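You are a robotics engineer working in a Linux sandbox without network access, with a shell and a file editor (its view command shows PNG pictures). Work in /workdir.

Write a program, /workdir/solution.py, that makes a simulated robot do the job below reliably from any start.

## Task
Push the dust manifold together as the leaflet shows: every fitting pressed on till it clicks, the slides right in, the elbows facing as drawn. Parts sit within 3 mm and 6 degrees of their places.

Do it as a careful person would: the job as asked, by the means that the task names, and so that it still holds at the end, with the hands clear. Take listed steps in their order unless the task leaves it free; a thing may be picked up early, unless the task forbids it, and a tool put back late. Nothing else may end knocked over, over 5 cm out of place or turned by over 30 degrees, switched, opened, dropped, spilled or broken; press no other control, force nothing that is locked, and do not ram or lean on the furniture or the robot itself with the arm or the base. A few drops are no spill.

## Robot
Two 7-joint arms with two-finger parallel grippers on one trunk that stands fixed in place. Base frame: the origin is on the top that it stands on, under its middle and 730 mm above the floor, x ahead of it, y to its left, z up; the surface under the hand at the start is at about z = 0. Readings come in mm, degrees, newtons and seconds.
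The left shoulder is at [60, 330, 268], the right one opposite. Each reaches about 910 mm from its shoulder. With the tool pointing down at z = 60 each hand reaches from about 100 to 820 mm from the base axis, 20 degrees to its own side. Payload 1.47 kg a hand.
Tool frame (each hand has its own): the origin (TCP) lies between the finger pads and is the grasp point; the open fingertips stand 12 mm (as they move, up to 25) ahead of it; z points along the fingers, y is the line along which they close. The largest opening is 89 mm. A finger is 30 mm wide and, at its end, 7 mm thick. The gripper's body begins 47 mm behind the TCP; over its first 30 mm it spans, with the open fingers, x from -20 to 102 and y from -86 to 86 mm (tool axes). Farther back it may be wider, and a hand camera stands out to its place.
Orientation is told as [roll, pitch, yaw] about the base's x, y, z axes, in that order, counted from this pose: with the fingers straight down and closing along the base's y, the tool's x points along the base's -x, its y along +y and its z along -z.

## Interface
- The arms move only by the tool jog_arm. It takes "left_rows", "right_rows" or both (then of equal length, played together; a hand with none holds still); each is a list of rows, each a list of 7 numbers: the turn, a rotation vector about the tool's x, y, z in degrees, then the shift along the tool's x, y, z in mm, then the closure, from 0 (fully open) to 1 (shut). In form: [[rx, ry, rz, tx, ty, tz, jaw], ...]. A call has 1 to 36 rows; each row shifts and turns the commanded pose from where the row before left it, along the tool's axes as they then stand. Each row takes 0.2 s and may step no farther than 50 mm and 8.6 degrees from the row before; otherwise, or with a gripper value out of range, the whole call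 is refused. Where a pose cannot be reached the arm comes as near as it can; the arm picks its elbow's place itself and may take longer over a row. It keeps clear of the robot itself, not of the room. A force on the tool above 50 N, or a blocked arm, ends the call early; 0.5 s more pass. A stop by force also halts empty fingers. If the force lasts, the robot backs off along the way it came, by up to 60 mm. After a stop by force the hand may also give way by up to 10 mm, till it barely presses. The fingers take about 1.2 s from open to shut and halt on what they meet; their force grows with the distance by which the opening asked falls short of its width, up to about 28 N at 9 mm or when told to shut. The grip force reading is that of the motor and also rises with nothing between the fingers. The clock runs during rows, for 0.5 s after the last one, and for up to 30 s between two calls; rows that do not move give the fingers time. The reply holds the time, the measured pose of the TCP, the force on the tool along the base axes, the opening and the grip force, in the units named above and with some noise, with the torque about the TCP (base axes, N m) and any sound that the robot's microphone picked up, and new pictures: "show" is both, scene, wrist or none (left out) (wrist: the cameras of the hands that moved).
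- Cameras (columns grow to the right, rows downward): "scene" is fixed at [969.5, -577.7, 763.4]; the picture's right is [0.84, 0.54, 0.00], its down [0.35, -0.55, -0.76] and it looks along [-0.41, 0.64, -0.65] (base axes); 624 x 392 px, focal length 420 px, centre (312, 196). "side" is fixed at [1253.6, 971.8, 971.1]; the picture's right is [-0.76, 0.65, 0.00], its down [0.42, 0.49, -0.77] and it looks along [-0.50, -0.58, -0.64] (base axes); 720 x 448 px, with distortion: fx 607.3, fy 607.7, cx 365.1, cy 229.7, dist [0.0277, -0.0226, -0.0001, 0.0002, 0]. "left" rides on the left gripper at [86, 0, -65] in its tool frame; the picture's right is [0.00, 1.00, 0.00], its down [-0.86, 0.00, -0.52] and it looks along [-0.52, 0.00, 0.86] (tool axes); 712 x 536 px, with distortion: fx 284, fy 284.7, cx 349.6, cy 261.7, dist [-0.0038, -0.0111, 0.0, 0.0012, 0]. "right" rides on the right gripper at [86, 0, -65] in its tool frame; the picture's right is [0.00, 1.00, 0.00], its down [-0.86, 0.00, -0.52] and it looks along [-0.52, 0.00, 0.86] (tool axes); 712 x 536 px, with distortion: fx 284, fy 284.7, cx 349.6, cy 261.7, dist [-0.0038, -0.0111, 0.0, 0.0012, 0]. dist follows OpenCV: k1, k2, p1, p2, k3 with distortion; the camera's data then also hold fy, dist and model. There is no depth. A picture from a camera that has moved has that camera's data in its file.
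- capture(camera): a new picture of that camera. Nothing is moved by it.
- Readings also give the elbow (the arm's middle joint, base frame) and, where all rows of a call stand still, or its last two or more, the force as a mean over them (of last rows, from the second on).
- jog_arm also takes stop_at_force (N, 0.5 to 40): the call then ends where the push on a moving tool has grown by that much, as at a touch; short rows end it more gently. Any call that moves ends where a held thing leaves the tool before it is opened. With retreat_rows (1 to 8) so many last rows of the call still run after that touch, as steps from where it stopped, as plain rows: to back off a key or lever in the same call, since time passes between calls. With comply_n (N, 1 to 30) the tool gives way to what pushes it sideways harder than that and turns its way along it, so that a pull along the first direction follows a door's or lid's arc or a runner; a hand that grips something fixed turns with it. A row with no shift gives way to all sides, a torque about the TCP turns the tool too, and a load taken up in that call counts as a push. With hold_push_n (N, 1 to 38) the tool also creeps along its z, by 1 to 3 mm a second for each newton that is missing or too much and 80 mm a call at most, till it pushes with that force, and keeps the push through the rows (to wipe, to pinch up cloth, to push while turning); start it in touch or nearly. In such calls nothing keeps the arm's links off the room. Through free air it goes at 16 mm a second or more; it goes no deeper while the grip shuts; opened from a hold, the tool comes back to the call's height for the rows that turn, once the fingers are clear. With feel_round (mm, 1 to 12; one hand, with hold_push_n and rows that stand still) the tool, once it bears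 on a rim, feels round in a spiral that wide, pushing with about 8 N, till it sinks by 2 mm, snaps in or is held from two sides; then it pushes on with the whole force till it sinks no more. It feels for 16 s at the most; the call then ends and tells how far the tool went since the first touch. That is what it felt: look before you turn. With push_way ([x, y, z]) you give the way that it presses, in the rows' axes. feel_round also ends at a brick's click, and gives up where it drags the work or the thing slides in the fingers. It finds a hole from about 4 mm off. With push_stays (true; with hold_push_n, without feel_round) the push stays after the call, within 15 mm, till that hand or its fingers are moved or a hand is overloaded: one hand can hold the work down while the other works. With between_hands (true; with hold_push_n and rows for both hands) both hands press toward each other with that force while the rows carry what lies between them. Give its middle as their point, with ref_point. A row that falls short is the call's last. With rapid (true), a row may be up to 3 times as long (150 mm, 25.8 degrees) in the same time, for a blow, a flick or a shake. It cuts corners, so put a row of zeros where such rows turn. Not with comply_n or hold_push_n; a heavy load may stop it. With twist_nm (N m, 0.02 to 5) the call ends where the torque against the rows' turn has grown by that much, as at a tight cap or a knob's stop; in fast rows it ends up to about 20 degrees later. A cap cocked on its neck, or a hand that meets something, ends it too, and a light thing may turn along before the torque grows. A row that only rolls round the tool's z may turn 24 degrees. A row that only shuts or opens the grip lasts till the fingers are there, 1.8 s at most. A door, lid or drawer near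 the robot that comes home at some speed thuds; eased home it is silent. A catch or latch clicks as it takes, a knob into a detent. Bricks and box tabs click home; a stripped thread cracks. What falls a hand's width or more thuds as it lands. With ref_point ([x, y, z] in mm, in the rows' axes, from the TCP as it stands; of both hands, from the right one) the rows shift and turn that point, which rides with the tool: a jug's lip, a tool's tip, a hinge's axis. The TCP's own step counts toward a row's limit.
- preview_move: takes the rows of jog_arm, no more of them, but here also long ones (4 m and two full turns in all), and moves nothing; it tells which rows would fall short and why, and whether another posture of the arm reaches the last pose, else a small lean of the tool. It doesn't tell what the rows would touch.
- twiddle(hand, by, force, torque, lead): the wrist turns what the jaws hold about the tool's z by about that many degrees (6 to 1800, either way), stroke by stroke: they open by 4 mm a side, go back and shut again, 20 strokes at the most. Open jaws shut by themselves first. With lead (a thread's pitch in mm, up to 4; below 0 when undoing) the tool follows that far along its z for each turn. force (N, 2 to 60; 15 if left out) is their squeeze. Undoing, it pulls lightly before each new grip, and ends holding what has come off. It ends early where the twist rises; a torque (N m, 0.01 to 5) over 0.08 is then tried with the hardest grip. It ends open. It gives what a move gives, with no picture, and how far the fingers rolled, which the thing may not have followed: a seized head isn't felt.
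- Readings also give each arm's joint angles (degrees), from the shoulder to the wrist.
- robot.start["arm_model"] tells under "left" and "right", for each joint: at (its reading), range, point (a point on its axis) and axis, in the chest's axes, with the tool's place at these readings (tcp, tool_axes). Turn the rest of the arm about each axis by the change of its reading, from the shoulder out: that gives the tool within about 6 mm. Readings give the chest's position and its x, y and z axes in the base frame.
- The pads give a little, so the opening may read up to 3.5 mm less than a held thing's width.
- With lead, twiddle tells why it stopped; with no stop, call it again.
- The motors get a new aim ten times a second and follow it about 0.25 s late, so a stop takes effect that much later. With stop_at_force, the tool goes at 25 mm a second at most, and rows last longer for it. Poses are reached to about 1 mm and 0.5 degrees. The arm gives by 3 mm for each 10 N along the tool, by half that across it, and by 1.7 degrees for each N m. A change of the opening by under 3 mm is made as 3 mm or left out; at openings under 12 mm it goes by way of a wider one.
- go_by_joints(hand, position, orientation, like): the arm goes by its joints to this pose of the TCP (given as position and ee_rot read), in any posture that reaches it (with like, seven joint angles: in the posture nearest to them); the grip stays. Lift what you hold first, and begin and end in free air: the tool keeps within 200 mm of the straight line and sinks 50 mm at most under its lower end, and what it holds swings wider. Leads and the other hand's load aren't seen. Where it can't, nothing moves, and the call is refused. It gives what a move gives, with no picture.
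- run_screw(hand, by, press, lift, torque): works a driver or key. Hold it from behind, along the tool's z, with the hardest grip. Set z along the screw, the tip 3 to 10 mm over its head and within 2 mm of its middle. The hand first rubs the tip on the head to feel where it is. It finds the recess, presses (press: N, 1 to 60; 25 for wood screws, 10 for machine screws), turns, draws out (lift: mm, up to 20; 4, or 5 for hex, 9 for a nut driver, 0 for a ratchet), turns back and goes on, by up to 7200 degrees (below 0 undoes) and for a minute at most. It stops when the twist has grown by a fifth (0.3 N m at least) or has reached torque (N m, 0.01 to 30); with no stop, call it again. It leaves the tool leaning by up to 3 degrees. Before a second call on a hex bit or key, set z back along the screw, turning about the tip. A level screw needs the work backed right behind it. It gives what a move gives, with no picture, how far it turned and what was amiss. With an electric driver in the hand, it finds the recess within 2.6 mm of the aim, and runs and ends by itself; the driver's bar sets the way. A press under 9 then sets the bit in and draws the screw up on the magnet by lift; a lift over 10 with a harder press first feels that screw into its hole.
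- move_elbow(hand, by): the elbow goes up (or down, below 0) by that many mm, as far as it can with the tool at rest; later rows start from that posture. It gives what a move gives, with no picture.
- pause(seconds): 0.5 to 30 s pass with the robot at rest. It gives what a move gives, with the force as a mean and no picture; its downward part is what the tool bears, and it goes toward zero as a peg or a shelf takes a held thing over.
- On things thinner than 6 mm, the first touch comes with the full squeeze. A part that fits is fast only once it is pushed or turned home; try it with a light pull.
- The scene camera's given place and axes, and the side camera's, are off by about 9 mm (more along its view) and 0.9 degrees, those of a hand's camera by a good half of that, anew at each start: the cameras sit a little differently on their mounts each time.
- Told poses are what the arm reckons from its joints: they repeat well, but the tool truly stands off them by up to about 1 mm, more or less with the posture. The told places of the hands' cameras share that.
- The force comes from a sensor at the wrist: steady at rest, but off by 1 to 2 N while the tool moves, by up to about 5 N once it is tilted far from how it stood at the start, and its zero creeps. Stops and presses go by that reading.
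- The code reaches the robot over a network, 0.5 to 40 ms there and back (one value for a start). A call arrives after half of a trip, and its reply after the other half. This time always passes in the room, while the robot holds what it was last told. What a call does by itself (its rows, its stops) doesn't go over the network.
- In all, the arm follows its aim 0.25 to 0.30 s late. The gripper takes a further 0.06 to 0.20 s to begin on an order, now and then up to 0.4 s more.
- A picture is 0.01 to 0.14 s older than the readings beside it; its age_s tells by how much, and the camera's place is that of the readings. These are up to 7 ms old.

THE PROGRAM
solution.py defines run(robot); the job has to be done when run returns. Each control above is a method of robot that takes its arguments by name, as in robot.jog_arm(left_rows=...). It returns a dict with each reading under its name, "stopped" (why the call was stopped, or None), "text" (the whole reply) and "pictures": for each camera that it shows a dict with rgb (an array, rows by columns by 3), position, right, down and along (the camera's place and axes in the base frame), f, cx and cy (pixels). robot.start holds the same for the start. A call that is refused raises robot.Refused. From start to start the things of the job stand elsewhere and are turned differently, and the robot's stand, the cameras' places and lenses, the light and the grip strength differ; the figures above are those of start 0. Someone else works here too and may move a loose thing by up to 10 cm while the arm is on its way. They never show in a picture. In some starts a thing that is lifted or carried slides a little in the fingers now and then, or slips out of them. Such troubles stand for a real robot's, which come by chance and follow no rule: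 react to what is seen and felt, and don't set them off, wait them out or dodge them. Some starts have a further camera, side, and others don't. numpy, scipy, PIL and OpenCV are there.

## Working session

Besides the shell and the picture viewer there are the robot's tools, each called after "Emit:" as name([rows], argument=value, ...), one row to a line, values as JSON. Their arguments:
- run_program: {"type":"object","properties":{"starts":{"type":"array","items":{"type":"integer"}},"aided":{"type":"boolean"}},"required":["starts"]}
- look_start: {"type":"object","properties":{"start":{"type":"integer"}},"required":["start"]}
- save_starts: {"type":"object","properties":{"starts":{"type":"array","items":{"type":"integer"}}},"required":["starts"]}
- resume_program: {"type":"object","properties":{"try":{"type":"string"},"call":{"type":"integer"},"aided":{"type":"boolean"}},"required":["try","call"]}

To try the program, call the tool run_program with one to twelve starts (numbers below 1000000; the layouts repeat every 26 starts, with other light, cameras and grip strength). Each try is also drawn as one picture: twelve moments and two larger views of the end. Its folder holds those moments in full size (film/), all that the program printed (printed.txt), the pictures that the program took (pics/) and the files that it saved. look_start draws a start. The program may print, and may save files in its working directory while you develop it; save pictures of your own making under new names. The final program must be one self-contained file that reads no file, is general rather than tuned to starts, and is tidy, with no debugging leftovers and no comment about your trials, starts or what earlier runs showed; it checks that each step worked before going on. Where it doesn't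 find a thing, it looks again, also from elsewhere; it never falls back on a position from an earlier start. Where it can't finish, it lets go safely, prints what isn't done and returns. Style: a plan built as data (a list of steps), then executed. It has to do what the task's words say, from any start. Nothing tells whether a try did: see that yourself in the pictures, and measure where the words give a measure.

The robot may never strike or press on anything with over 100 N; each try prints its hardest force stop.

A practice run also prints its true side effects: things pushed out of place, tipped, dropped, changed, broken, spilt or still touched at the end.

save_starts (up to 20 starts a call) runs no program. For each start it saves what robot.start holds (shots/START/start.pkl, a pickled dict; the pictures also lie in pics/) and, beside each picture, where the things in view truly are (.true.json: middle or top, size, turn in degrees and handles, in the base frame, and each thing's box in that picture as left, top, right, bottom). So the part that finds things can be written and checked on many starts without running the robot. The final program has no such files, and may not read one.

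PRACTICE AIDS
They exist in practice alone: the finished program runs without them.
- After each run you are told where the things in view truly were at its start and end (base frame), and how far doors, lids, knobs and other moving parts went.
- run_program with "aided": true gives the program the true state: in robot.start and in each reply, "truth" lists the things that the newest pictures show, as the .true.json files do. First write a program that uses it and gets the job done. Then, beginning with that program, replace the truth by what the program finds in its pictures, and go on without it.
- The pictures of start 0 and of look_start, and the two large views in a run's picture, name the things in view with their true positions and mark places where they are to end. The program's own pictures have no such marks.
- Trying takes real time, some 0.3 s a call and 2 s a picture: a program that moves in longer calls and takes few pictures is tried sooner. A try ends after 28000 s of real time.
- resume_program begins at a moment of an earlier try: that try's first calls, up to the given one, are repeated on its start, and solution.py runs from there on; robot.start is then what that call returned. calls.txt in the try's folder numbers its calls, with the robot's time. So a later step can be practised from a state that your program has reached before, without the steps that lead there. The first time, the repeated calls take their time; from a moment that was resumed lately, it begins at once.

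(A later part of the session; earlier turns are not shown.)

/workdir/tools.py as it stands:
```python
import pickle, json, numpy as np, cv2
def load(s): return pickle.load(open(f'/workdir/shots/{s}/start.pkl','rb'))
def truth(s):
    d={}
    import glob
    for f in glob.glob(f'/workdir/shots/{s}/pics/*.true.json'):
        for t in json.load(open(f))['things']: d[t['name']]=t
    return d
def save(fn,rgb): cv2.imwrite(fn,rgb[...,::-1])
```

View /workdir/v/scenes0.png

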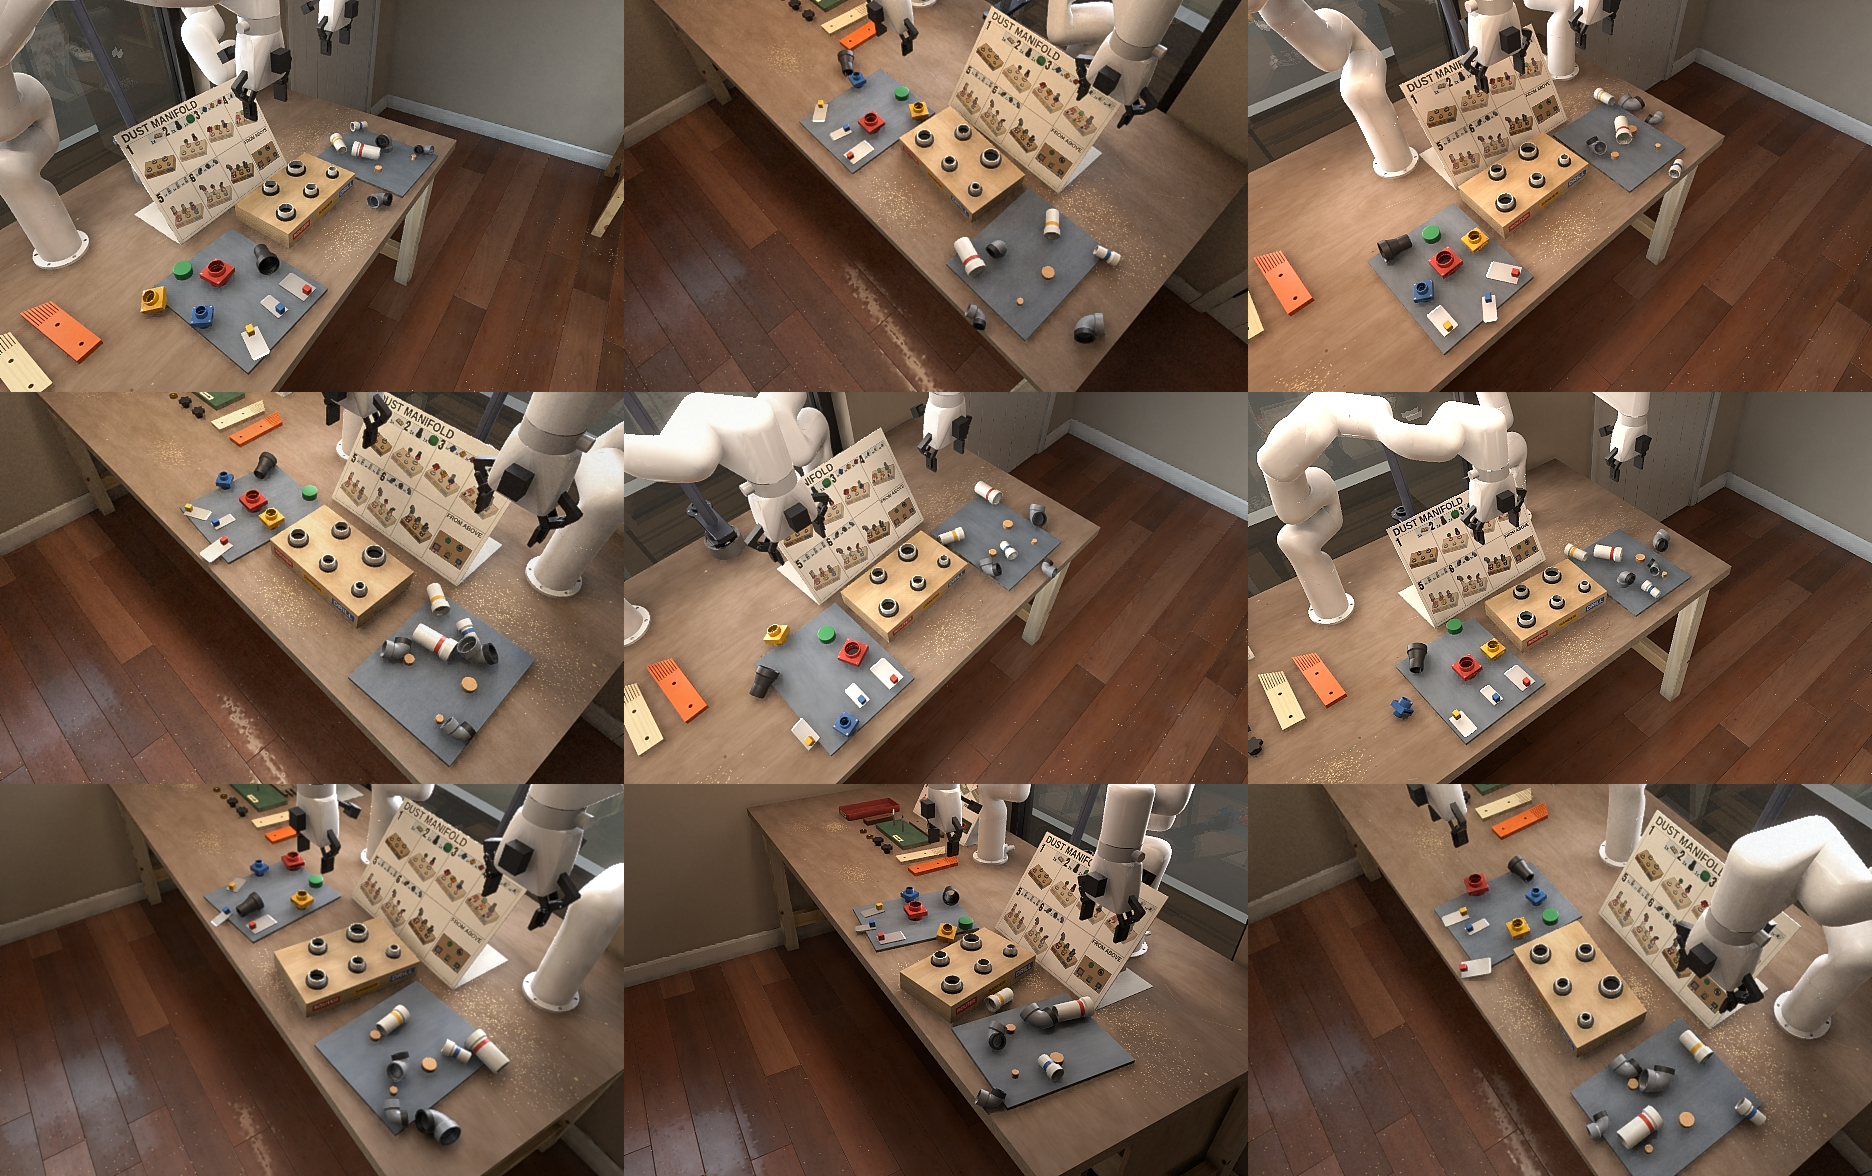

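View /workdir/v/scenes1.png

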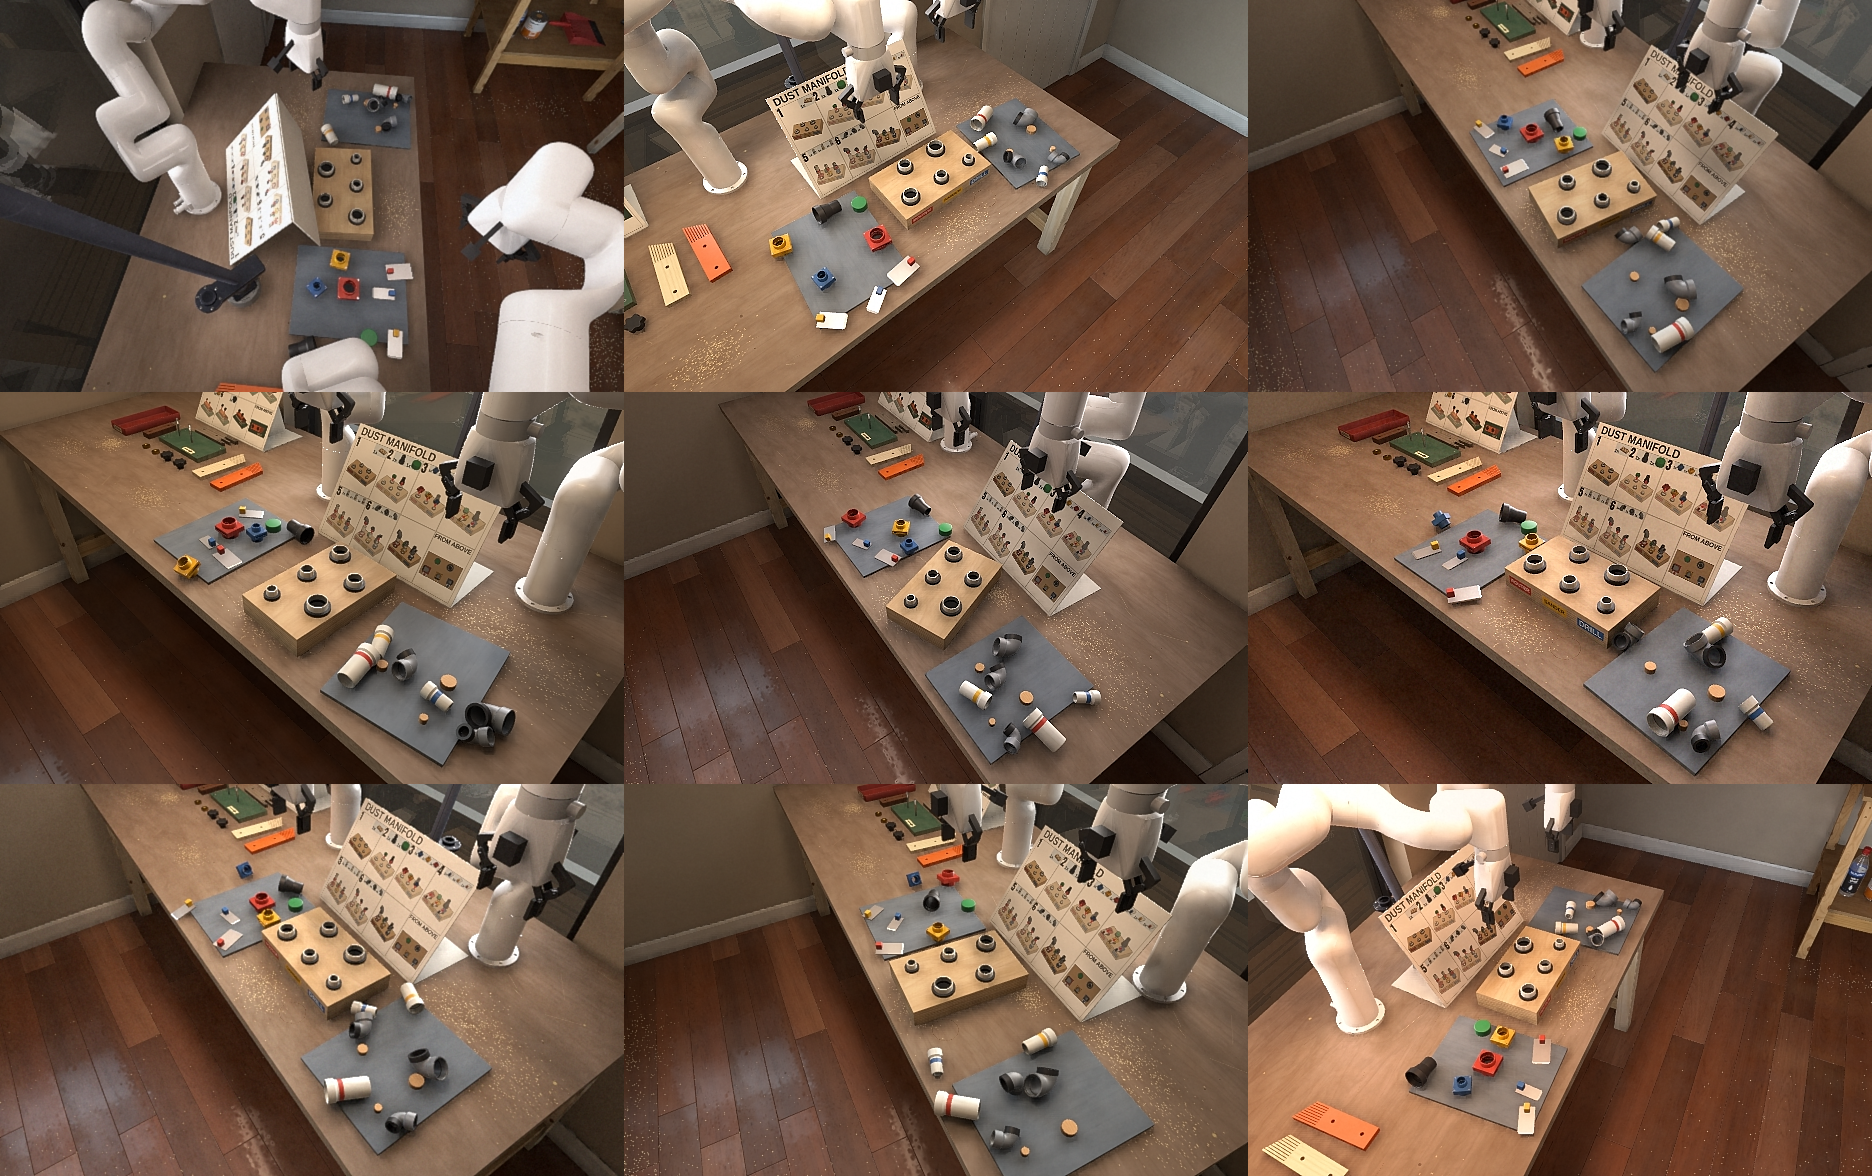

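View /workdir/v/scenes2.png

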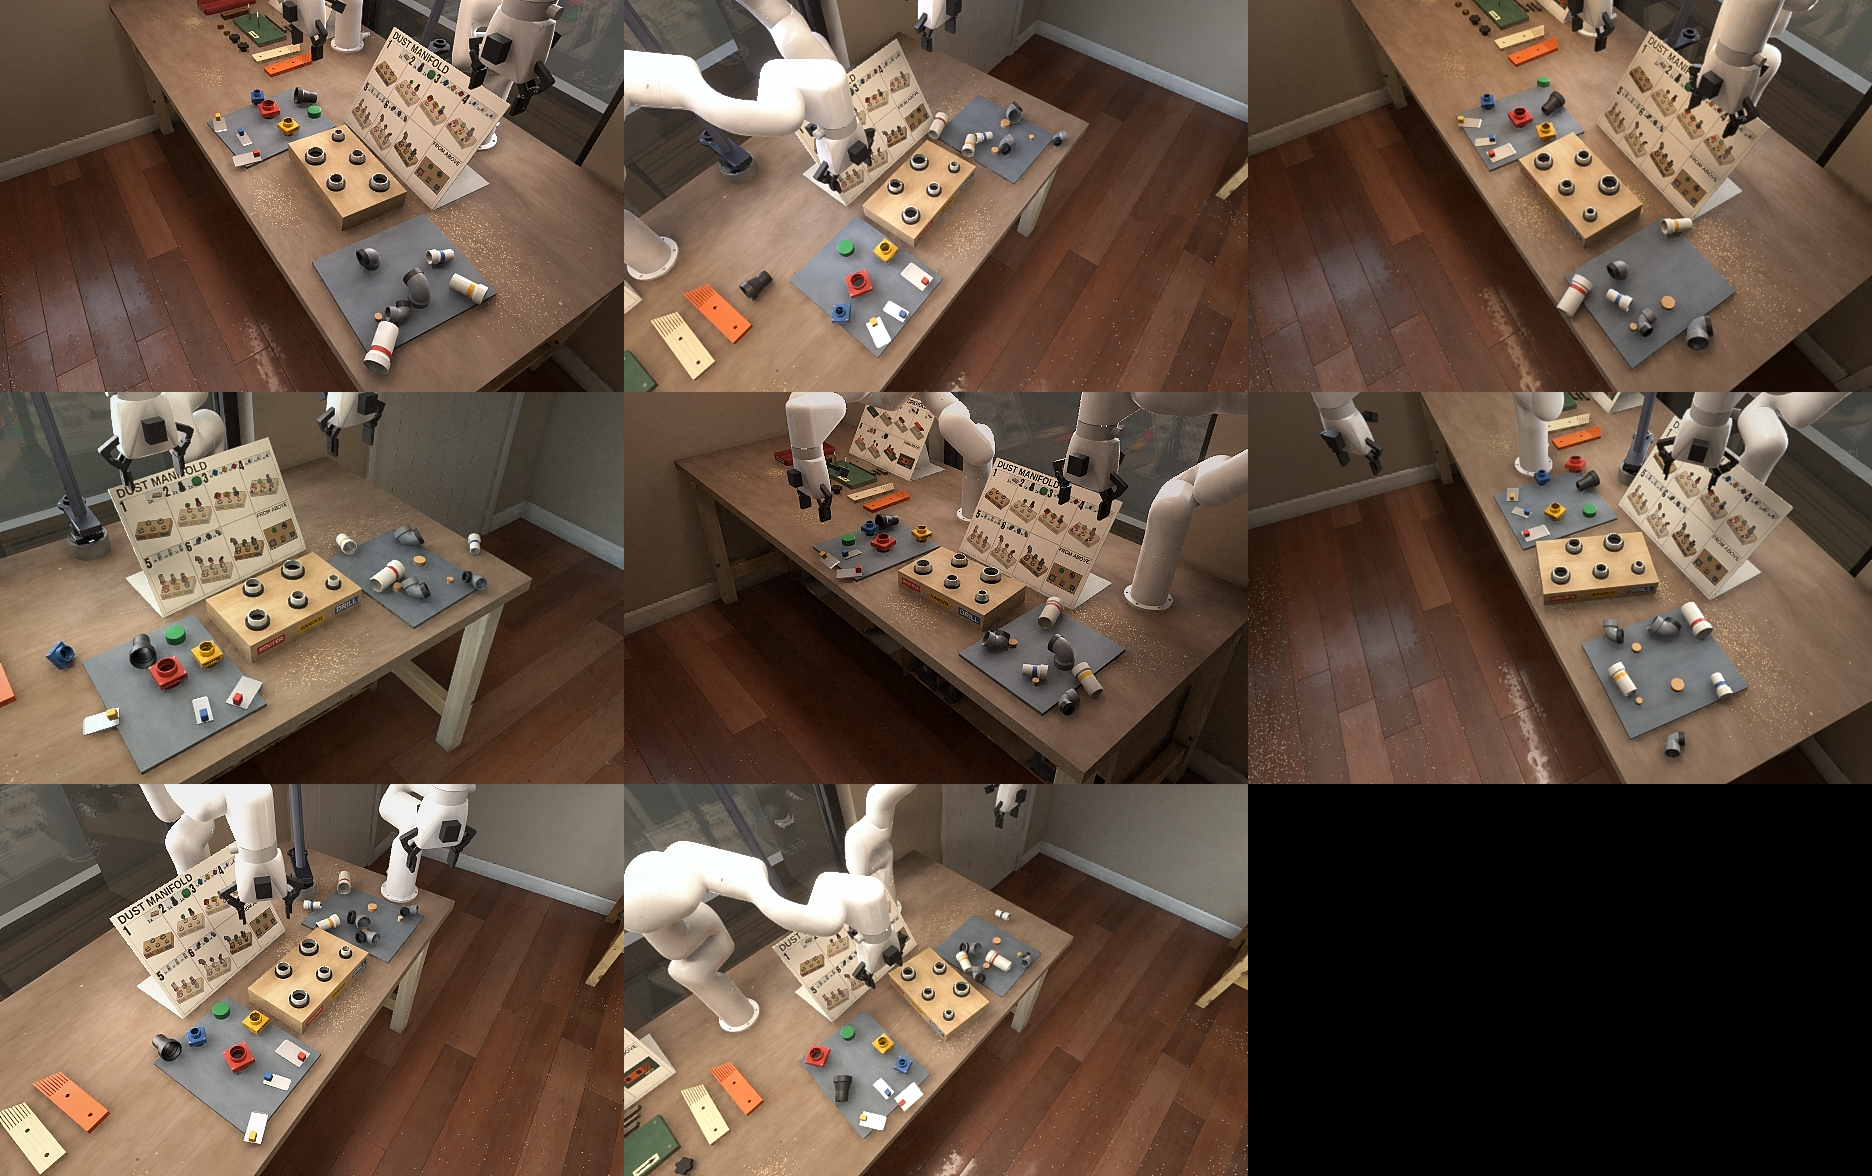

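```bash
cd /workdir; python3 -c "
from tools import *
Ts=[truth(s) for s in range(26)]
names=sorted(set(n for T in Ts for n in T))
for n in names:
    print(n, [T[n]['size'] for T in Ts if n in T][0])
    print('  '+' | '.join('%d:%d,%d,%d y%d t%d'%(s,*T[n]['centre'],T[n]['yaw'],T[n]['tilt']) for s,T in enumerate(Ts) if n in T))
"
```

```text
blast gate board [250.0, 310.0, 9.0]
  1:550,-25,5 y90 t0 | 6:450,-332,5 y98 t0 | 7:498,-80,5 y83 t0 | 18:541,-36,5 y94 t0 | 19:550,-25,5 y90 t0 | 22:447,-375,5 y88 t0 | 25:502,-179,5 y87 t0
blue blast gate [41.0, 41.0, 43.0]
  0:505,-288,31 y129 t0 | 1:490,-142,31 y-11 t0 | 2:483,-498,31 y59 t0 | 3:455,-457,31 y-50 t0 | 4:684,-86,31 y105 t0 | 5:499,-349,21 y-81 t122 | 6:431,-446,31 y-73 t0 | 7:463,-176,31 y-71 t0 | 8:367,-310,31 y-81 t0 | 9:156,-131,31 y-180 t0 | 10:546,-266,31 y5 t0 | 11:599,-97,31 y45 t0 | 12:400,-297,31 y172 t0 | 13:541,88,31 y1 t0 | 14:448,-482,26 y37 t46 | 15:439,-338,21 y-171 t122 | 16:431,-357,21 y2 t122 | 17:436,-421,31 y118 t0 | 18:524,-156,31 y68 t0 | 19:573,-131,31 y39 t0 | 20:588,-151,31 y155 t0 | 21:367,-180,21 y131 t122 | 22:418,-449,31 y13 t0 | 23:140,-270,31 y43 t0 | 24:557,-351,31 y-172 t0 | 25:592,-101,31 y107 t0
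blue gate slide [29.0, 59.0, 22.0]
  0:602,-178,20 y81 t0 | 1:646,-28,20 y-102 t0 | 2:606,-415,20 y-123 t0 | 3:543,-343,20 y86 t0 | 4:642,-25,20 y90 t0 | 5:604,-162,20 y92 t0 | 6:617,-316,17 y-79 t14 | 7:650,-92,20 y-104 t0 | 8:542,-325,20 y90 t0 | 9:291,-256,20 y46 t0 | 10:664,-195,17 y-146 t12 | 11:668,-19,20 y-154 t0 | 12:502,-372,20 y175 t0 | 13:648,-21,20 y-151 t0 | 14:531,-319,20 y-89 t0 | 15:575,-165,20 y8 t0 | 16:567,-186,20 y-46 t0 | 17:580,-364,20 y-92 t0 | 18:641,-11,20 y-3 t0 | 19:667,-42,20 y97 t0 | 20:666,-21,20 y-114 t0 | 21:650,-7,20 y74 t0 | 22:539,-378,20 y88 t0 | 23:295,-278,20 y175 t0 | 24:703,-175,20 y-30 t0 | 25:594,-183,20 y87 t0
dust manifold chamber [300.0, 180.0, 77.0]
  0:445,135,39 y87 t0 | 1:479,283,39 y85 t0 | 2:392,-125,39 y91 t0 | 3:423,-30,39 y90 t0 | 4:496,270,39 y91 t0 | 5:465,136,39 y87 t0 | 6:438,20,39 y175 t0 | 7:514,253,39 y-166 t0 | 8:442,-23,39 y85 t0 | 9:409,51,39 y48 t0 | 10:460,130,39 y90 t0 | 11:541,286,39 y173 t0 | 12:447,-10,39 y-2 t0 | 13:548,292,39 y22 t0 | 14:410,-20,39 y90 t0 | 15:460,130,39 y90 t0 | 16:507,94,39 y-3 t0 | 17:420,-21,39 y90 t0 | 18:486,277,39 y-94 t0 | 19:495,269,39 y92 t0 | 20:540,270,39 y92 t0 | 21:503,278,39 y92 t0 | 22:427,-20,39 y96 t0 | 23:436,-2,39 y118 t0 | 24:416,-46,39 y132 t0 | 25:496,156,39 y-8 t0
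green blanking cap [43.0, 43.0, 20.0]
  0:372,-219,19 y112 t0 | 1:424,-15,19 y-25 t0 | 2:358,-400,19 y57 t0 | 3:306,-269,19 y-84 t0 | 4:466,22,19 y55 t0 | 5:360,-108,19 y-170 t0 | 6:314,-314,19 y159 t0 | 7:390,37,19 y-101 t0 | 8:372,-237,19 y166 t0 | 9:179,-314,19 y39 t0 | 10:406,-79,19 y116 t0 | 11:423,66,19 y25 t0 | 12:337,-304,19 y90 t0 | 13:400,77,19 y-4 t0 | 14:310,-287,19 y-102 t0 | 15:398,-101,19 y90 t0 | 16:341,-155,19 y-170 t0 | 17:389,-246,19 y-26 t0 | 18:404,-6,19 y-110 t0 | 19:451,4,19 y119 t0 | 20:386,-152,16 y-121 t17 | 21:445,35,19 y90 t0 | 22:503,-446,19 y70 t0 | 23:221,-83,19 y18 t0 | 24:481,-291,19 y169 t0 | 25:386,-139,19 y-28 t0
large pipe elbow [58.0, 47.0, 64.0]
  0:531,501,41 y88 t0 | 1:585,786,20 y-144 t108 | 2:372,341,20 y-99 t108 | 3:382,338,29 y-49 t134 | 4:592,733,20 y156 t131 | 5:487,601,20 y170 t108 | 6:522,442,20 y162 t108 | 7:472,482,29 y0 t108 | 8:444,264,29 y41 t110 | 9:753,249,29 y152 t131 | 10:468,512,29 y24 t108 | 11:525,617,30 y62 t100 | 12:458,421,21 y168 t110 | 13:526,524,29 y46 t108 | 14:399,286,29 y-110 t134 | 15:458,500,29 y88 t134 | 16:492,439,29 y53 t125 | 17:498,380,29 y-6 t123 | 18:552,649,41 y86 t0 | 19:536,707,29 y-111 t121 | 20:538,725,20 y-32 t108 | 21:474,692,29 y-117 t124 | 22:450,339,41 y90 t0 | 23:563,214,29 y-21 t108 | 24:209,146,29 y87 t108 | 25:461,374,29 y64 t125
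large riser pipe [47.0, 47.0, 84.0]
  0:501,430,31 y79 t93 | 1:659,490,30 y172 t93 | 2:438,218,31 y118 t93 | 3:426,261,30 y-160 t93 | 4:421,700,30 y99 t93 | 5:427,423,31 y-61 t93 | 6:332,380,29 y18 t95 | 7:388,497,31 y-66 t93 | 8:540,319,31 y82 t93 | 9:823,277,30 y34 t93 | 10:374,410,31 y-171 t93 | 11:618,687,31 y-89 t93 | 12:546,190,30 y87 t93 | 13:599,724,26 y155 t100 | 14:557,317,30 y87 t93 | 15:623,454,31 y125 t93 | 16:670,407,27 y-104 t85 | 17:561,248,30 y-33 t93 | 18:686,703,28 y125 t90 | 19:374,504,28 y-161 t87 | 20:720,517,27 y-38 t101 | 21:567,528,31 y10 t93 | 22:345,221,31 y107 t93 | 23:511,283,31 y130 t93 | 24:8,146,30 y-120 t94 | 25:574,394,31 y-80 t93
manifold leaflet [420.0, 193.0, 265.0]
  3:163,-18,133 y91 t0 | 9:206,208,99 y59 t111 | 10:214,60,133 y90 t0 | 11:252,298,133 y92 t0 | 13:252,300,133 y87 t0 | 15:218,97,133 y89 t0 | 16:215,130,133 y90 t0 | 17:174,-1,133 y86 t0 | 20:253,294,133 y89 t0 | 21:252,243,133 y95 t0 | 23:209,212,133 y50 t0 | 24:263,-303,133 y133 t0
medium pipe elbow [39.0, 50.0, 56.0]
  0:634,259,17 y-49 t103 | 1:596,525,37 y90 t0 | 2:431,112,27 y76 t134 | 3:497,220,26 y79 t105 | 4:624,470,26 y-85 t124 | 5:546,375,37 y90 t0 | 6:506,312,26 y133 t124 | 7:588,480,26 y-32 t124 | 8:481,204,26 y47 t103 | 9:724,159,26 y96 t107 | 10:562,367,26 y110 t108 | 11:531,436,17 y-132 t104 | 12:473,252,26 y121 t108 | 13:599,570,26 y127 t108 | 14:460,150,18 y-94 t135 | 15:505,349,26 y-73 t108 | 16:546,414,37 y92 t0 | 17:534,190,27 y45 t134 | 18:589,532,37 y86 t0 | 19:592,573,26 y-166 t108 | 20:598,522,37 y91 t0 | 21:638,555,26 y-68 t124 | 22:523,202,27 y79 t120 | 23:614,98,26 y-33 t108 | 24:288,151,26 y165 t103 | 25:552,301,27 y-123 t134
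medium riser pipe [39.0, 39.0, 69.0]
  0:405,423,27 y-123 t94 | 1:447,572,27 y-66 t94 | 2:291,304,24 y114 t81 | 3:332,194,26 y158 t94 | 4:467,481,26 y169 t94 | 5:358,351,24 y103 t90 | 6:448,214,27 y-71 t94 | 7:501,371,18 y-62 t94 | 8:326,252,27 y-120 t94 | 9:530,249,26 y-33 t95 | 10:458,342,27 y-96 t95 | 11:471,491,27 y-173 t94 | 12:467,180,26 y100 t94 | 13:670,576,27 y-140 t94 | 14:339,274,27 y73 t94 | 15:361,347,26 y171 t94 | 16:442,354,27 y-81 t94 | 17:436,197,27 y-62 t94 | 18:458,695,27 y-154 t94 | 19:504,502,27 y144 t94 | 20:400,500,25 y104 t98 | 21:390,545,23 y109 t103 | 22:466,420,23 y23 t103 | 23:728,152,27 y-33 t94 | 24:208,45,26 y-150 t94 | 25:484,313,26 y-105 t94
pipe fitting board [250.0, 310.0, 22.0]
  0:529,447,11 y88 t0 | 2:448,192,11 y89 t0 | 4:550,585,11 y90 t0 | 5:500,435,11 y90 t0 | 8:448,299,11 y90 t0 | 12:453,268,11 y99 t0 | 14:456,290,11 y86 t0
red blast gate [56.0, 56.0, 43.0]
  0:451,-187,31 y-87 t0 | 1:566,17,31 y178 t0 | 2:455,-422,31 y91 t0 | 3:446,-337,31 y86 t0 | 4:559,35,31 y-156 t0 | 5:507,-166,31 y92 t0 | 6:327,-425,31 y172 t0 | 7:493,-79,31 y83 t0 | 8:476,-440,31 y-106 t0 | 9:221,-189,31 y46 t0 | 10:535,-102,31 y81 t0 | 11:553,-10,31 y87 t0 | 12:437,-363,31 y90 t0 | 13:619,-124,31 y17 t0 | 14:458,-328,31 y91 t0 | 15:477,-152,31 y91 t0 | 16:333,-305,27 y-1 t15 | 17:460,-343,31 y93 t0 | 18:524,-79,31 y-10 t0 | 19:553,-50,31 y60 t0 | 20:538,-38,31 y87 t0 | 21:545,-25,31 y90 t0 | 22:443,-344,31 y-75 t0 | 23:33,-191,27 y-5 t15 | 24:634,-254,31 y-159 t0 | 25:384,-249,31 y120 t0
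red gate slide [44.0, 74.0, 22.0]
  0:613,-107,20 y85 t0 | 1:649,60,20 y90 t0 | 2:559,-337,20 y122 t0 | 3:613,-275,20 y-84 t0 | 4:649,60,20 y90 t0 | 5:608,-77,20 y92 t0 | 6:536,-234,20 y98 t0 | 7:607,-8,20 y83 t0 | 8:609,-215,19 y61 t11 | 9:370,-241,20 y-126 t0 | 10:642,-101,20 y-173 t0 | 11:661,69,20 y87 t0 | 12:509,-279,20 y-4 t0 | 13:610,74,20 y-157 t0 | 14:592,-208,20 y58 t0 | 15:619,-84,20 y114 t0 | 16:620,-92,20 y62 t0 | 17:558,-247,20 y-158 t0 | 18:672,72,20 y-101 t0 | 19:649,60,20 y90 t0 | 20:647,41,20 y87 t0 | 21:659,79,20 y33 t0 | 22:605,-295,20 y-122 t0 | 23:360,-204,20 y45 t0 | 24:635,-130,20 y134 t0 | 25:666,-149,18 y-6 t19
small pipe elbow [43.0, 32.0, 49.0]
  0:644,550,23 y-103 t105 | 1:744,600,14 y29 t105 | 2:466,343,14 y-169 t105 | 3:538,411,23 y176 t107 | 4:739,592,14 y97 t105 | 5:562,492,23 y-161 t105 | 6:577,386,23 y147 t105 | 7:687,612,16 y-154 t110 | 8:599,268,22 y-101 t90 | 9:857,214,23 y178 t107 | 10:642,470,23 y94 t105 | 11:668,615,23 y-116 t107 | 12:507,423,16 y-39 t126 | 13:664,698,23 y-74 t105 | 14:558,380,23 y45 t105 | 15:575,559,23 y27 t105 | 16:619,501,23 y-131 t105 | 17:586,398,23 y79 t105 | 18:613,663,23 y-124 t105 | 19:709,713,14 y-46 t105 | 20:624,650,23 y87 t105 | 21:690,702,23 y-120 t105 | 22:545,426,14 y67 t105 | 23:823,292,14 y105 t107 | 24:189,316,23 y-38 t105 | 25:642,472,23 y168 t107
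small riser pipe [32.0, 32.0, 54.0]
  0:401,568,23 y-6 t97 | 1:416,714,21 y154 t79 | 2:639,220,15 y19 t95 | 3:351,294,23 y140 t95 | 4:618,560,24 y102 t95 | 5:623,408,24 y80 t95 | 6:384,346,24 y-166 t95 | 7:539,606,23 y-22 t95 | 8:333,423,22 y149 t103 | 9:702,334,24 y-103 t95 | 10:657,387,19 y-96 t82 | 11:420,468,23 y98 t95 | 12:493,334,24 y172 t95 | 13:464,721,19 y178 t83 | 14:456,423,20 y41 t109 | 15:470,312,19 y-156 t81 | 16:663,292,15 y-15 t95 | 17:410,287,24 y-27 t95 | 18:449,604,24 y122 t95 | 19:517,561,23 y130 t95 | 20:640,577,24 y15 t95 | 21:584,829,15 y64 t95 | 22:532,327,24 y11 t95 | 23:664,366,24 y134 t95 | 24:100,19,19 y-59 t81 | 25:440,605,15 y-72 t95
vacuum hose adaptor [52.0, 52.0, 66.0]
  0:511,-93,31 y148 t100 | 1:467,-226,23 y151 t100 | 2:337,-482,31 y85 t100 | 3:338,-428,32 y-62 t100 | 4:466,-161,26 y-30 t110 | 5:399,-248,31 y-34 t100 | 6:540,-297,31 y8 t100 | 7:353,-115,31 y-117 t100 | 8:346,-412,31 y95 t100 | 9:32,-227,23 y-118 t100 | 10:378,-159,31 y91 t100 | 11:465,-12,31 y79 t100 | 12:309,-232,26 y90 t89 | 13:409,-53,32 y177 t100 | 14:303,-355,27 y118 t110 | 15:368,-172,31 y131 t100 | 16:429,-219,31 y-123 t100 | 17:328,-425,31 y88 t100 | 18:390,-81,28 y117 t107 | 19:348,-207,23 y65 t100 | 20:429,-32,31 y16 t100 | 21:456,-41,31 y163 t100 | 22:345,-450,31 y177 t100 | 23:112,-126,31 y-39 t100 | 24:568,-426,28 y176 t107 | 25:516,-264,31 y-45 t100
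yellow blast gate [48.0, 48.0, 43.0]
  0:387,-314,27 y-142 t19 | 1:440,77,31 y-120 t0 | 2:453,-337,31 y91 t0 | 3:452,-252,31 y86 t0 | 4:380,-67,27 y-143 t19 | 5:504,-81,31 y92 t0 | 6:401,-247,31 y100 t0 | 7:470,65,27 y-40 t19 | 8:465,-245,31 y-9 t0 | 9:257,-113,31 y-144 t0 | 10:397,-306,31 y163 t0 | 11:496,84,31 y72 t0 | 12:609,-302,27 y-171 t23 | 13:518,3,31 y138 t0 | 14:369,-215,31 y90 t0 | 15:498,-77,31 y90 t0 | 16:479,-77,31 y-71 t0 | 17:456,-258,31 y93 t0 | 18:514,29,31 y-173 t0 | 19:545,60,31 y90 t0 | 20:505,55,31 y-107 t0 | 21:545,60,31 y90 t0 | 22:316,-312,31 y172 t0 | 23:273,-175,31 y75 t0 | 24:542,-206,31 y134 t0 | 25:502,-94,31 y87 t0
yellow gate slide [36.0, 66.0, 22.0]
  0:625,-267,20 y-118 t0 | 1:643,-129,20 y-45 t0 | 2:557,-504,20 y91 t0 | 3:575,-416,20 y28 t0 | 4:627,-163,16 y92 t18 | 5:626,-261,20 y-89 t0 | 6:517,-429,20 y125 t0 | 7:595,-165,20 y-86 t0 | 8:573,-385,20 y-97 t0 | 9:223,-367,20 y133 t0 | 10:640,-301,20 y-43 t0 | 11:664,-119,20 y10 t0 | 12:335,-402,20 y40 t0 | 13:711,-122,19 y153 t15 | 14:553,-406,20 y-105 t0 | 15:673,-271,17 y-82 t11 | 16:606,-266,20 y122 t0 | 17:607,-432,20 y-157 t0 | 18:676,-112,20 y-15 t0 | 19:669,-106,20 y-113 t0 | 20:669,-115,20 y52 t0 | 21:564,-170,17 y160 t10 | 22:612,-393,17 y-1 t22 | 23:228,-334,20 y111 t0 | 24:798,-231,20 y70 t0 | 25:637,-263,20 y-61 t0
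```

```bash
cd /workdir; cat > base.py <<'EOF'
import numpy as np, cv2, pickle, time
from scipy.spatial.transform import Rotation as Rot
R0=np.diag([-1.,1.,-1.])
def rot_of(rpy): return Rot.from_euler('xyz',rpy,degrees=True).as_matrix()@R0
def rpy_of(R): return Rot.from_matrix(R@R0).as_euler('xyz',degrees=True)
def unit(v): v=np.asarray(v,float); return v/np.linalg.norm(v)
def rv(v): return Rot.from_rotvec(v,degrees=True).as_matrix()
CAM_P=np.array([86.,0,-65]); CAM_R=np.array([[0,1,0],[-.8549,0,-.5189],[-.5189,0,.8549]]).T
class B:
    def __init__(s,robot):
        s.r=robot; s.last=robot.start; s.jaw={'left':0,'right':0}; s.log=[]
    def pose(s,h): return np.array(s.last[h+'_position']),rot_of(s.last[h+'_ee_rot'])
    def rows(s,h,p,R,step=40,ang=8):
        p0,Ra=s.pose(h); w=Rot.from_matrix(Ra.T@R).as_rotvec(degrees=True)
        n=max(1,int(np.ceil(max(np.linalg.norm(p-p0)/step,np.linalg.norm(w)/ang))))
        out=[]
        for i in range(n):
            out.append([*(w/n),*(Ra.T@(p-p0)/n),s.jaw[h]]); Ra=Ra@rv(w/n)
        return out
    def jog(s,h,rows,**k):
        for i in range(0,len(rows),36):
            s.last=s.r.jog_arm(**{h+'_rows':[[float(x) for x in r] for r in rows[i:i+36]]},**k)
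            if s.last['stopped']: print('STOP',s.last['stopped']); break
        return s.last
    def move(s,h,p,R,step=40,ang=8,**k):
        p=np.array(p,float); s.jog(h,s.rows(h,p,R,step,ang),**k)
        p1,R1=s.pose(h); print('move',h,p.round(1),'err',(p1-p).round(2),Rot.from_matrix(R1@R.T).as_rotvec(degrees=True).round(2),'t',s.last['t'],'F',s.last[h+'_wrist_force'],'q',s.last[h+'_joint angles'])
    def snap(s,c,tag=''):
        r=s.r.capture(camera=c); s.log.append((tag,c,r)); return r
    def look(s,h,target,direction,dist,right):
        a=unit(direction); r=unit(np.array(right)-a*np.dot(right,a)); C=np.c_[r,np.cross(a,r),a]
        R=C@CAM_R.T; p=np.array(target)-a*dist-R@CAM_P
        return p,R
    def dump(s): pickle.dump(s.log,open('log.pkl','wb'))
EOF
cat > e1.py <<'EOF'
def run(robot):
    b=B(robot); print(dir(robot))
    T={t['name']:t for t in robot.start['truth']} if isinstance(robot.start.get('truth'),list) else robot.start.get('truth')
    print(T)
    h='right'
    b.move(h,[500,100,330],rot_of([0,0,0]))
    b.move(h,[500,100,330],rot_of([0,0,90]))
    b.move(h,[500,100,330],rot_of([0,0,170]))
    print(b.last['text'])
    r=b.snap(h,'a'); print(r.keys(), r['text'])
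    for y,z in [(100,150),(-20,190),(100,190),(220,190),(-20,80),(100,80),(220,80)]:
        d=320 if z==150 else 190
        p,R=b.look(h,[300-z*0.36,y,z],[-.85,0,-.55],d,[0,1,0.0])
        p,R=b.look(h,[300-z*0.36,y,z],[-.85,0,-.55],d,[0,-1,0.0])
        print(p,rpy_of(R))
        b.move(h,p,R); b.snap(h,'l')
    b.dump()
EOF
cat base.py e1.py > solution.py
```

```text
(no output)
```

Emit:
run_program(starts=[15], aided=true)

```text
start 15: the program ran to its end; ended at 12 s after 18 calls; force stops 0; side effects: none; picture: runs/003_start15/film.png
truly, at the start (base frame, mm): dust manifold chamber middle [460.0, 130.0, 39.0], turned 90.0 degrees; red gate slide middle [619.0, -84.0, 20.0], turned 114.0 degrees; yellow gate slide middle [673.0, -271.0, 17.0], turned -82.0 degrees; blue gate slide middle [575.0, -165.0, 20.0], turned 8.0 degrees; red blast gate middle [477.0, -152.0, 31.0], turned 91.0 degrees; large riser pipe middle [623.0, 454.0, 31.0], turned 125.0 degrees; large pipe elbow middle [458.0, 500.0, 29.0], turned 88.0 degrees; yellow blast gate middle [498.0, -77.0, 31.0], turned 90.0 degrees; medium riser pipe middle [361.0, 347.0, 26.0], turned 171.0 degrees; medium pipe elbow middle [505.0, 349.0, 26.0], turned -73.0 degrees; blue blast gate middle [439.0, -338.0, 21.0], turned -171.0 degrees; small riser pipe middle [470.0, 312.0, 19.0], turned -156.0 degrees; small pipe elbow middle [575.0, 559.0, 23.0], turned 27.0 degrees; green blanking cap middle [398.0, -101.0, 19.0], turned 90.0 degrees; vacuum hose adaptor middle [368.0, -172.0, 31.0], turned 131.0 degrees; manifold leaflet middle [218.0, 97.0, 133.0], turned 89.0 degrees
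truly, at the end (base frame, mm): dust manifold chamber middle [460.0, 130.0, 39.0], turned 90.0 degrees; red gate slide middle [619.0, -84.0, 20.0], turned 114.0 degrees; yellow gate slide middle [673.0, -271.0, 17.0], turned -82.0 degrees; blue gate slide middle [575.0, -165.0, 20.0], turned 8.0 degrees; red blast gate middle [477.0, -152.0, 31.0], turned 91.0 degrees; large riser pipe middle [623.0, 454.0, 31.0], turned 125.0 degrees; large pipe elbow middle [458.0, 500.0, 29.0], turned 88.0 degrees; yellow blast gate middle [498.0, -77.0, 31.0], turned 90.0 degrees; medium riser pipe middle [361.0, 347.0, 26.0], turned 171.0 degrees; medium pipe elbow middle [505.0, 349.0, 26.0], turned -73.0 degrees; blue blast gate middle [439.0, -338.0, 21.0], turned -171.0 degrees; small riser pipe middle [470.0, 312.0, 19.0], turned -156.0 degrees; small pipe elbow middle [575.0, 559.0, 23.0], turned 27.0 degrees; green blanking cap middle [398.0, -101.0, 19.0], turned 90.0 degrees; vacuum hose adaptor middle [368.0, -172.0, 31.0], turned 131.0 degrees; manifold leaflet middle [218.0, 97.0, 133.0], turned 89.0 degrees
02, 0.0]
left_opening: 88.8
left_finger_force: 0.0
left_joint angles: [-26.9, -36.0, 0.8, 126.2, 0.5, 89.8, 153.8]
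left_elbow: [-56.1, 271.1, 536.2]
right_position: [498.9, 98.8, 327.6]
right_ee_rot: [0.0, -0.2, 66.4]
right_wrist_force: [0.1, 0.0, 0.3]
right_moment: [0.0, 0.01, 0.0]
right_opening: 88.8
right_finger_force: 0.0
right_joint angles: [13.6, 70.9, 117.6, 53.2, -90.0, 123.0, -174.9]
right_elbow: [309.8, -222.0, 387.2]
right hand out of reach, approached as far as the arm can: row 1 (row 1: joint 7 at its end (1 is at the shoulder); short by 1.0 mm and 8.0 degrees)
right joints allow a turn about the tool's z of: [350.0, 0.0]
chest position: [-0.1, -0.0, 268.1]
chest axes: [[1.0, 0.0, 0.0], [0.0, 1.0, 0.0], [0.0, 0.0, 1.0]]
dict_keys(['stopped', 'text', 'taken', 'truth', 'pictures']) taken
[408.92509813 100.         302.81887608] [  0.         -25.83819643 180.        ]
move right [408.9 100.  302.8] err [89.97 -1.2  24.78] [ -25.35  -16.59 -111.41] t 6.9 F [0.1, -0.1, 0.3] q [13.6, 70.9, 117.6, 53.2, -90.0, 123.0, -174.9]
[285.3809777  -20.         272.19620992] [  0.         -25.83819643 180.        ]
move right [285.4 -20.  272.2] err [211.12 117.5   55.7 ] [ -25.13  -16.76 -110.44] t 7.7 F [0.1, 0.1, 0.1] q [13.0, 71.0, 117.8, 54.3, -89.6, 123.0, -175.3]
[285.3809777  100.         272.19620992] [  0.         -25.83819643 180.        ]
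move right [285.4 100.  272.2] err [210.12  -2.5   54.7 ] [ -25.21  -16.31 -109.76] t 8.5 F [0.0, -0.1, -0.1] q [12.6, 71.4, 118.1, 54.9, -89.1, 122.9, -175.4]
[285.3809777  220.         272.19620992] [  0.         -25.83819643 180.        ]
move right [285.4 220.  272.2] err [ 209.32 -122.3    54.5 ] [ -24.58  -16.15 -109.47] t 9.3 F [0.1, 0.0, 0.2] q [11.9, 71.7, 118.4, 56.2, -88.9, 122.5, -175.3]
[324.9809777  -20.         162.19620992] [  0.         -25.83819643 180.        ]
move right [325.  -20.  162.2] err [168.42 116.4  162.5 ] [ -24.73  -15.61 -108.76] t 10.1 F [0.2, 0.1, 0.1] q [12.2, 74.1, 122.2, 57.3, -92.2, 124.5, -175.3]
[324.9809777  100.         162.19620992] [  0.         -25.83819643 180.        ]
move right [325.  100.  162.2] err [167.32  -4.   161.4 ] [ -24.57  -15.79 -108.29] t 10.9 F [0.2, -0.1, 0.2] q [11.9, 74.3, 122.2, 58.0, -91.9, 124.4, -175.4]
[324.9809777  220.         162.19620992] [  0.         -25.83819643 180.        ]
move right [325.  220.  162.2] err [ 167.32 -124.1   160.6 ] [ -24.66  -15.85 -108.28] t 11.7 F [0.2, 0.1, 0.3] q [11.7, 74.4, 122.2, 58.2, -91.9, 124.4, -175.3]
```

```bash
cd /workdir; cat > e1.py <<'EOF'
def run(robot):
    b=B(robot)
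    h='right'
    b.move(h,[500,100,330],rot_of([0,0,0]))
    b.move(h,[500,100,330],rot_of([0,0,-90]))
    b.move(h,[500,100,330],rot_of([0,0,-178]))
    r=b.snap(h,'a')
    for y,z in [(100,150),(-20,190),(100,190),(220,190),(220,80),(100,80),(-20,80)]:
        d=280 if z==150 else 170
        p,R=b.look(h,[315-z*0.36,y,z],[-.8,0,-.6],d,[0,1,0.0])
        p,R=b.look(h,[315-z*0.36,y,z],[-.8,0,-.6],d,[0,-1,0.0])
        if p[2]<150: p[2]=150
        print(p,rpy_of(R))
        b.move(h,p,R); b.snap(h,'l')
    b.dump()
EOF
cat base.py e1.py > solution.py; head -c 1500 runs/003_start15/printed.txt; ls runs/003_start15 runs/003_start15/*/; cat runs/003_start15/calls.txt | head -5 | cut -c1-300
```

```text
['Refused', '__class__', '__delattr__', '__dict__', '__dir__', '__doc__', '__eq__', '__firstlineno__', '__format__', '__ge__', '__getattr__', '__getattribute__', '__getstate__', '__gt__', '__hash__', '__init__', '__init_subclass__', '__le__', '__lt__', '__module__', '__ne__', '__new__', '__reduce__', '__reduce_ex__', '__repr__', '__setattr__', '__sizeof__', '__static_attributes__', '__str__', '__subclasshook__', '__weakref__', '_answer', '_n', 'start']
{'dust manifold chamber': {'name': 'dust manifold chamber', 'centre': [460.0, 130.0, 39.0], 'size': [300.0, 180.0, 77.0], 'yaw': 90.0, 'tilt': 0, 'foot_top_z': [0.0, 77.0]}, 'red gate slide': {'name': 'red gate slide', 'centre': [619.0, -84.0, 20.0], 'size': [44.0, 74.0, 22.0], 'yaw': 114.0, 'tilt': 0, 'foot_top_z': [9.0, 31.0]}, 'yellow gate slide': {'name': 'yellow gate slide', 'centre': [673.0, -271.0, 17.0], 'size': [36.0, 66.0, 22.0], 'yaw': -82.0, 'tilt': 11, 'foot_top_z': [-1.0, 35.0]}, 'blue gate slide': {'name': 'blue gate slide', 'centre': [575.0, -165.0, 20.0], 'size': [29.0, 59.0, 22.0], 'yaw': 8.0, 'tilt': 0, 'foot_top_z':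 [9.0, 31.0]}, 'red blast gate': {'name': 'red blast gate', 'centre': [477.0, -152.0, 31.0], 'size': [56.0, 56.0, 43.0], 'yaw': 91.0, 'tilt': 0, 'foot_top_z': [9.0, 52.0]}, 'large riser pipe': {'name': 'large riser pipe', 'centre': [623.0, 454.0, 31.0], 'size': [47.0, 47.0, 84.0], 'yaw': 125.0, 'tilt': 93, 'foot_top_z': [5.0, 57.0]}, 'large pipe elbow': {'name': 'large pipe elbow', 'centre': [458.runs/003_start15:
calls.txt
film
film.png
log.pkl
pics
printed.txt
solution.py

runs/003_start15/film/:
00_0s.png
01_0s.png
02_6s.png
03_6s.png
04_6s.png
05_6s.png
06_12s.png
07_12s.png
08_12s.png
09_12s.png
10_12s.png
11_12s.png

runs/003_start15/pics/:
000_left.json
000_left.png
000_right.json
000_right.png
000_scene.json
000_scene.png
000_side.json
000_side.png
005_right.json
005_right.png
007_right.json
007_right.png
009_right.json
009_right.png
011_right.json
011_right.png
013_right.json
013_right.png
015_right.json
015_right.png
017_right.json
017_right.png
020_right.json
020_right.png
1 1.2 s jog_arm
2 4.5 s jog_arm
3 6.1 s jog_arm
4 6.1 s capture
5 6.9 s jog_arm
```

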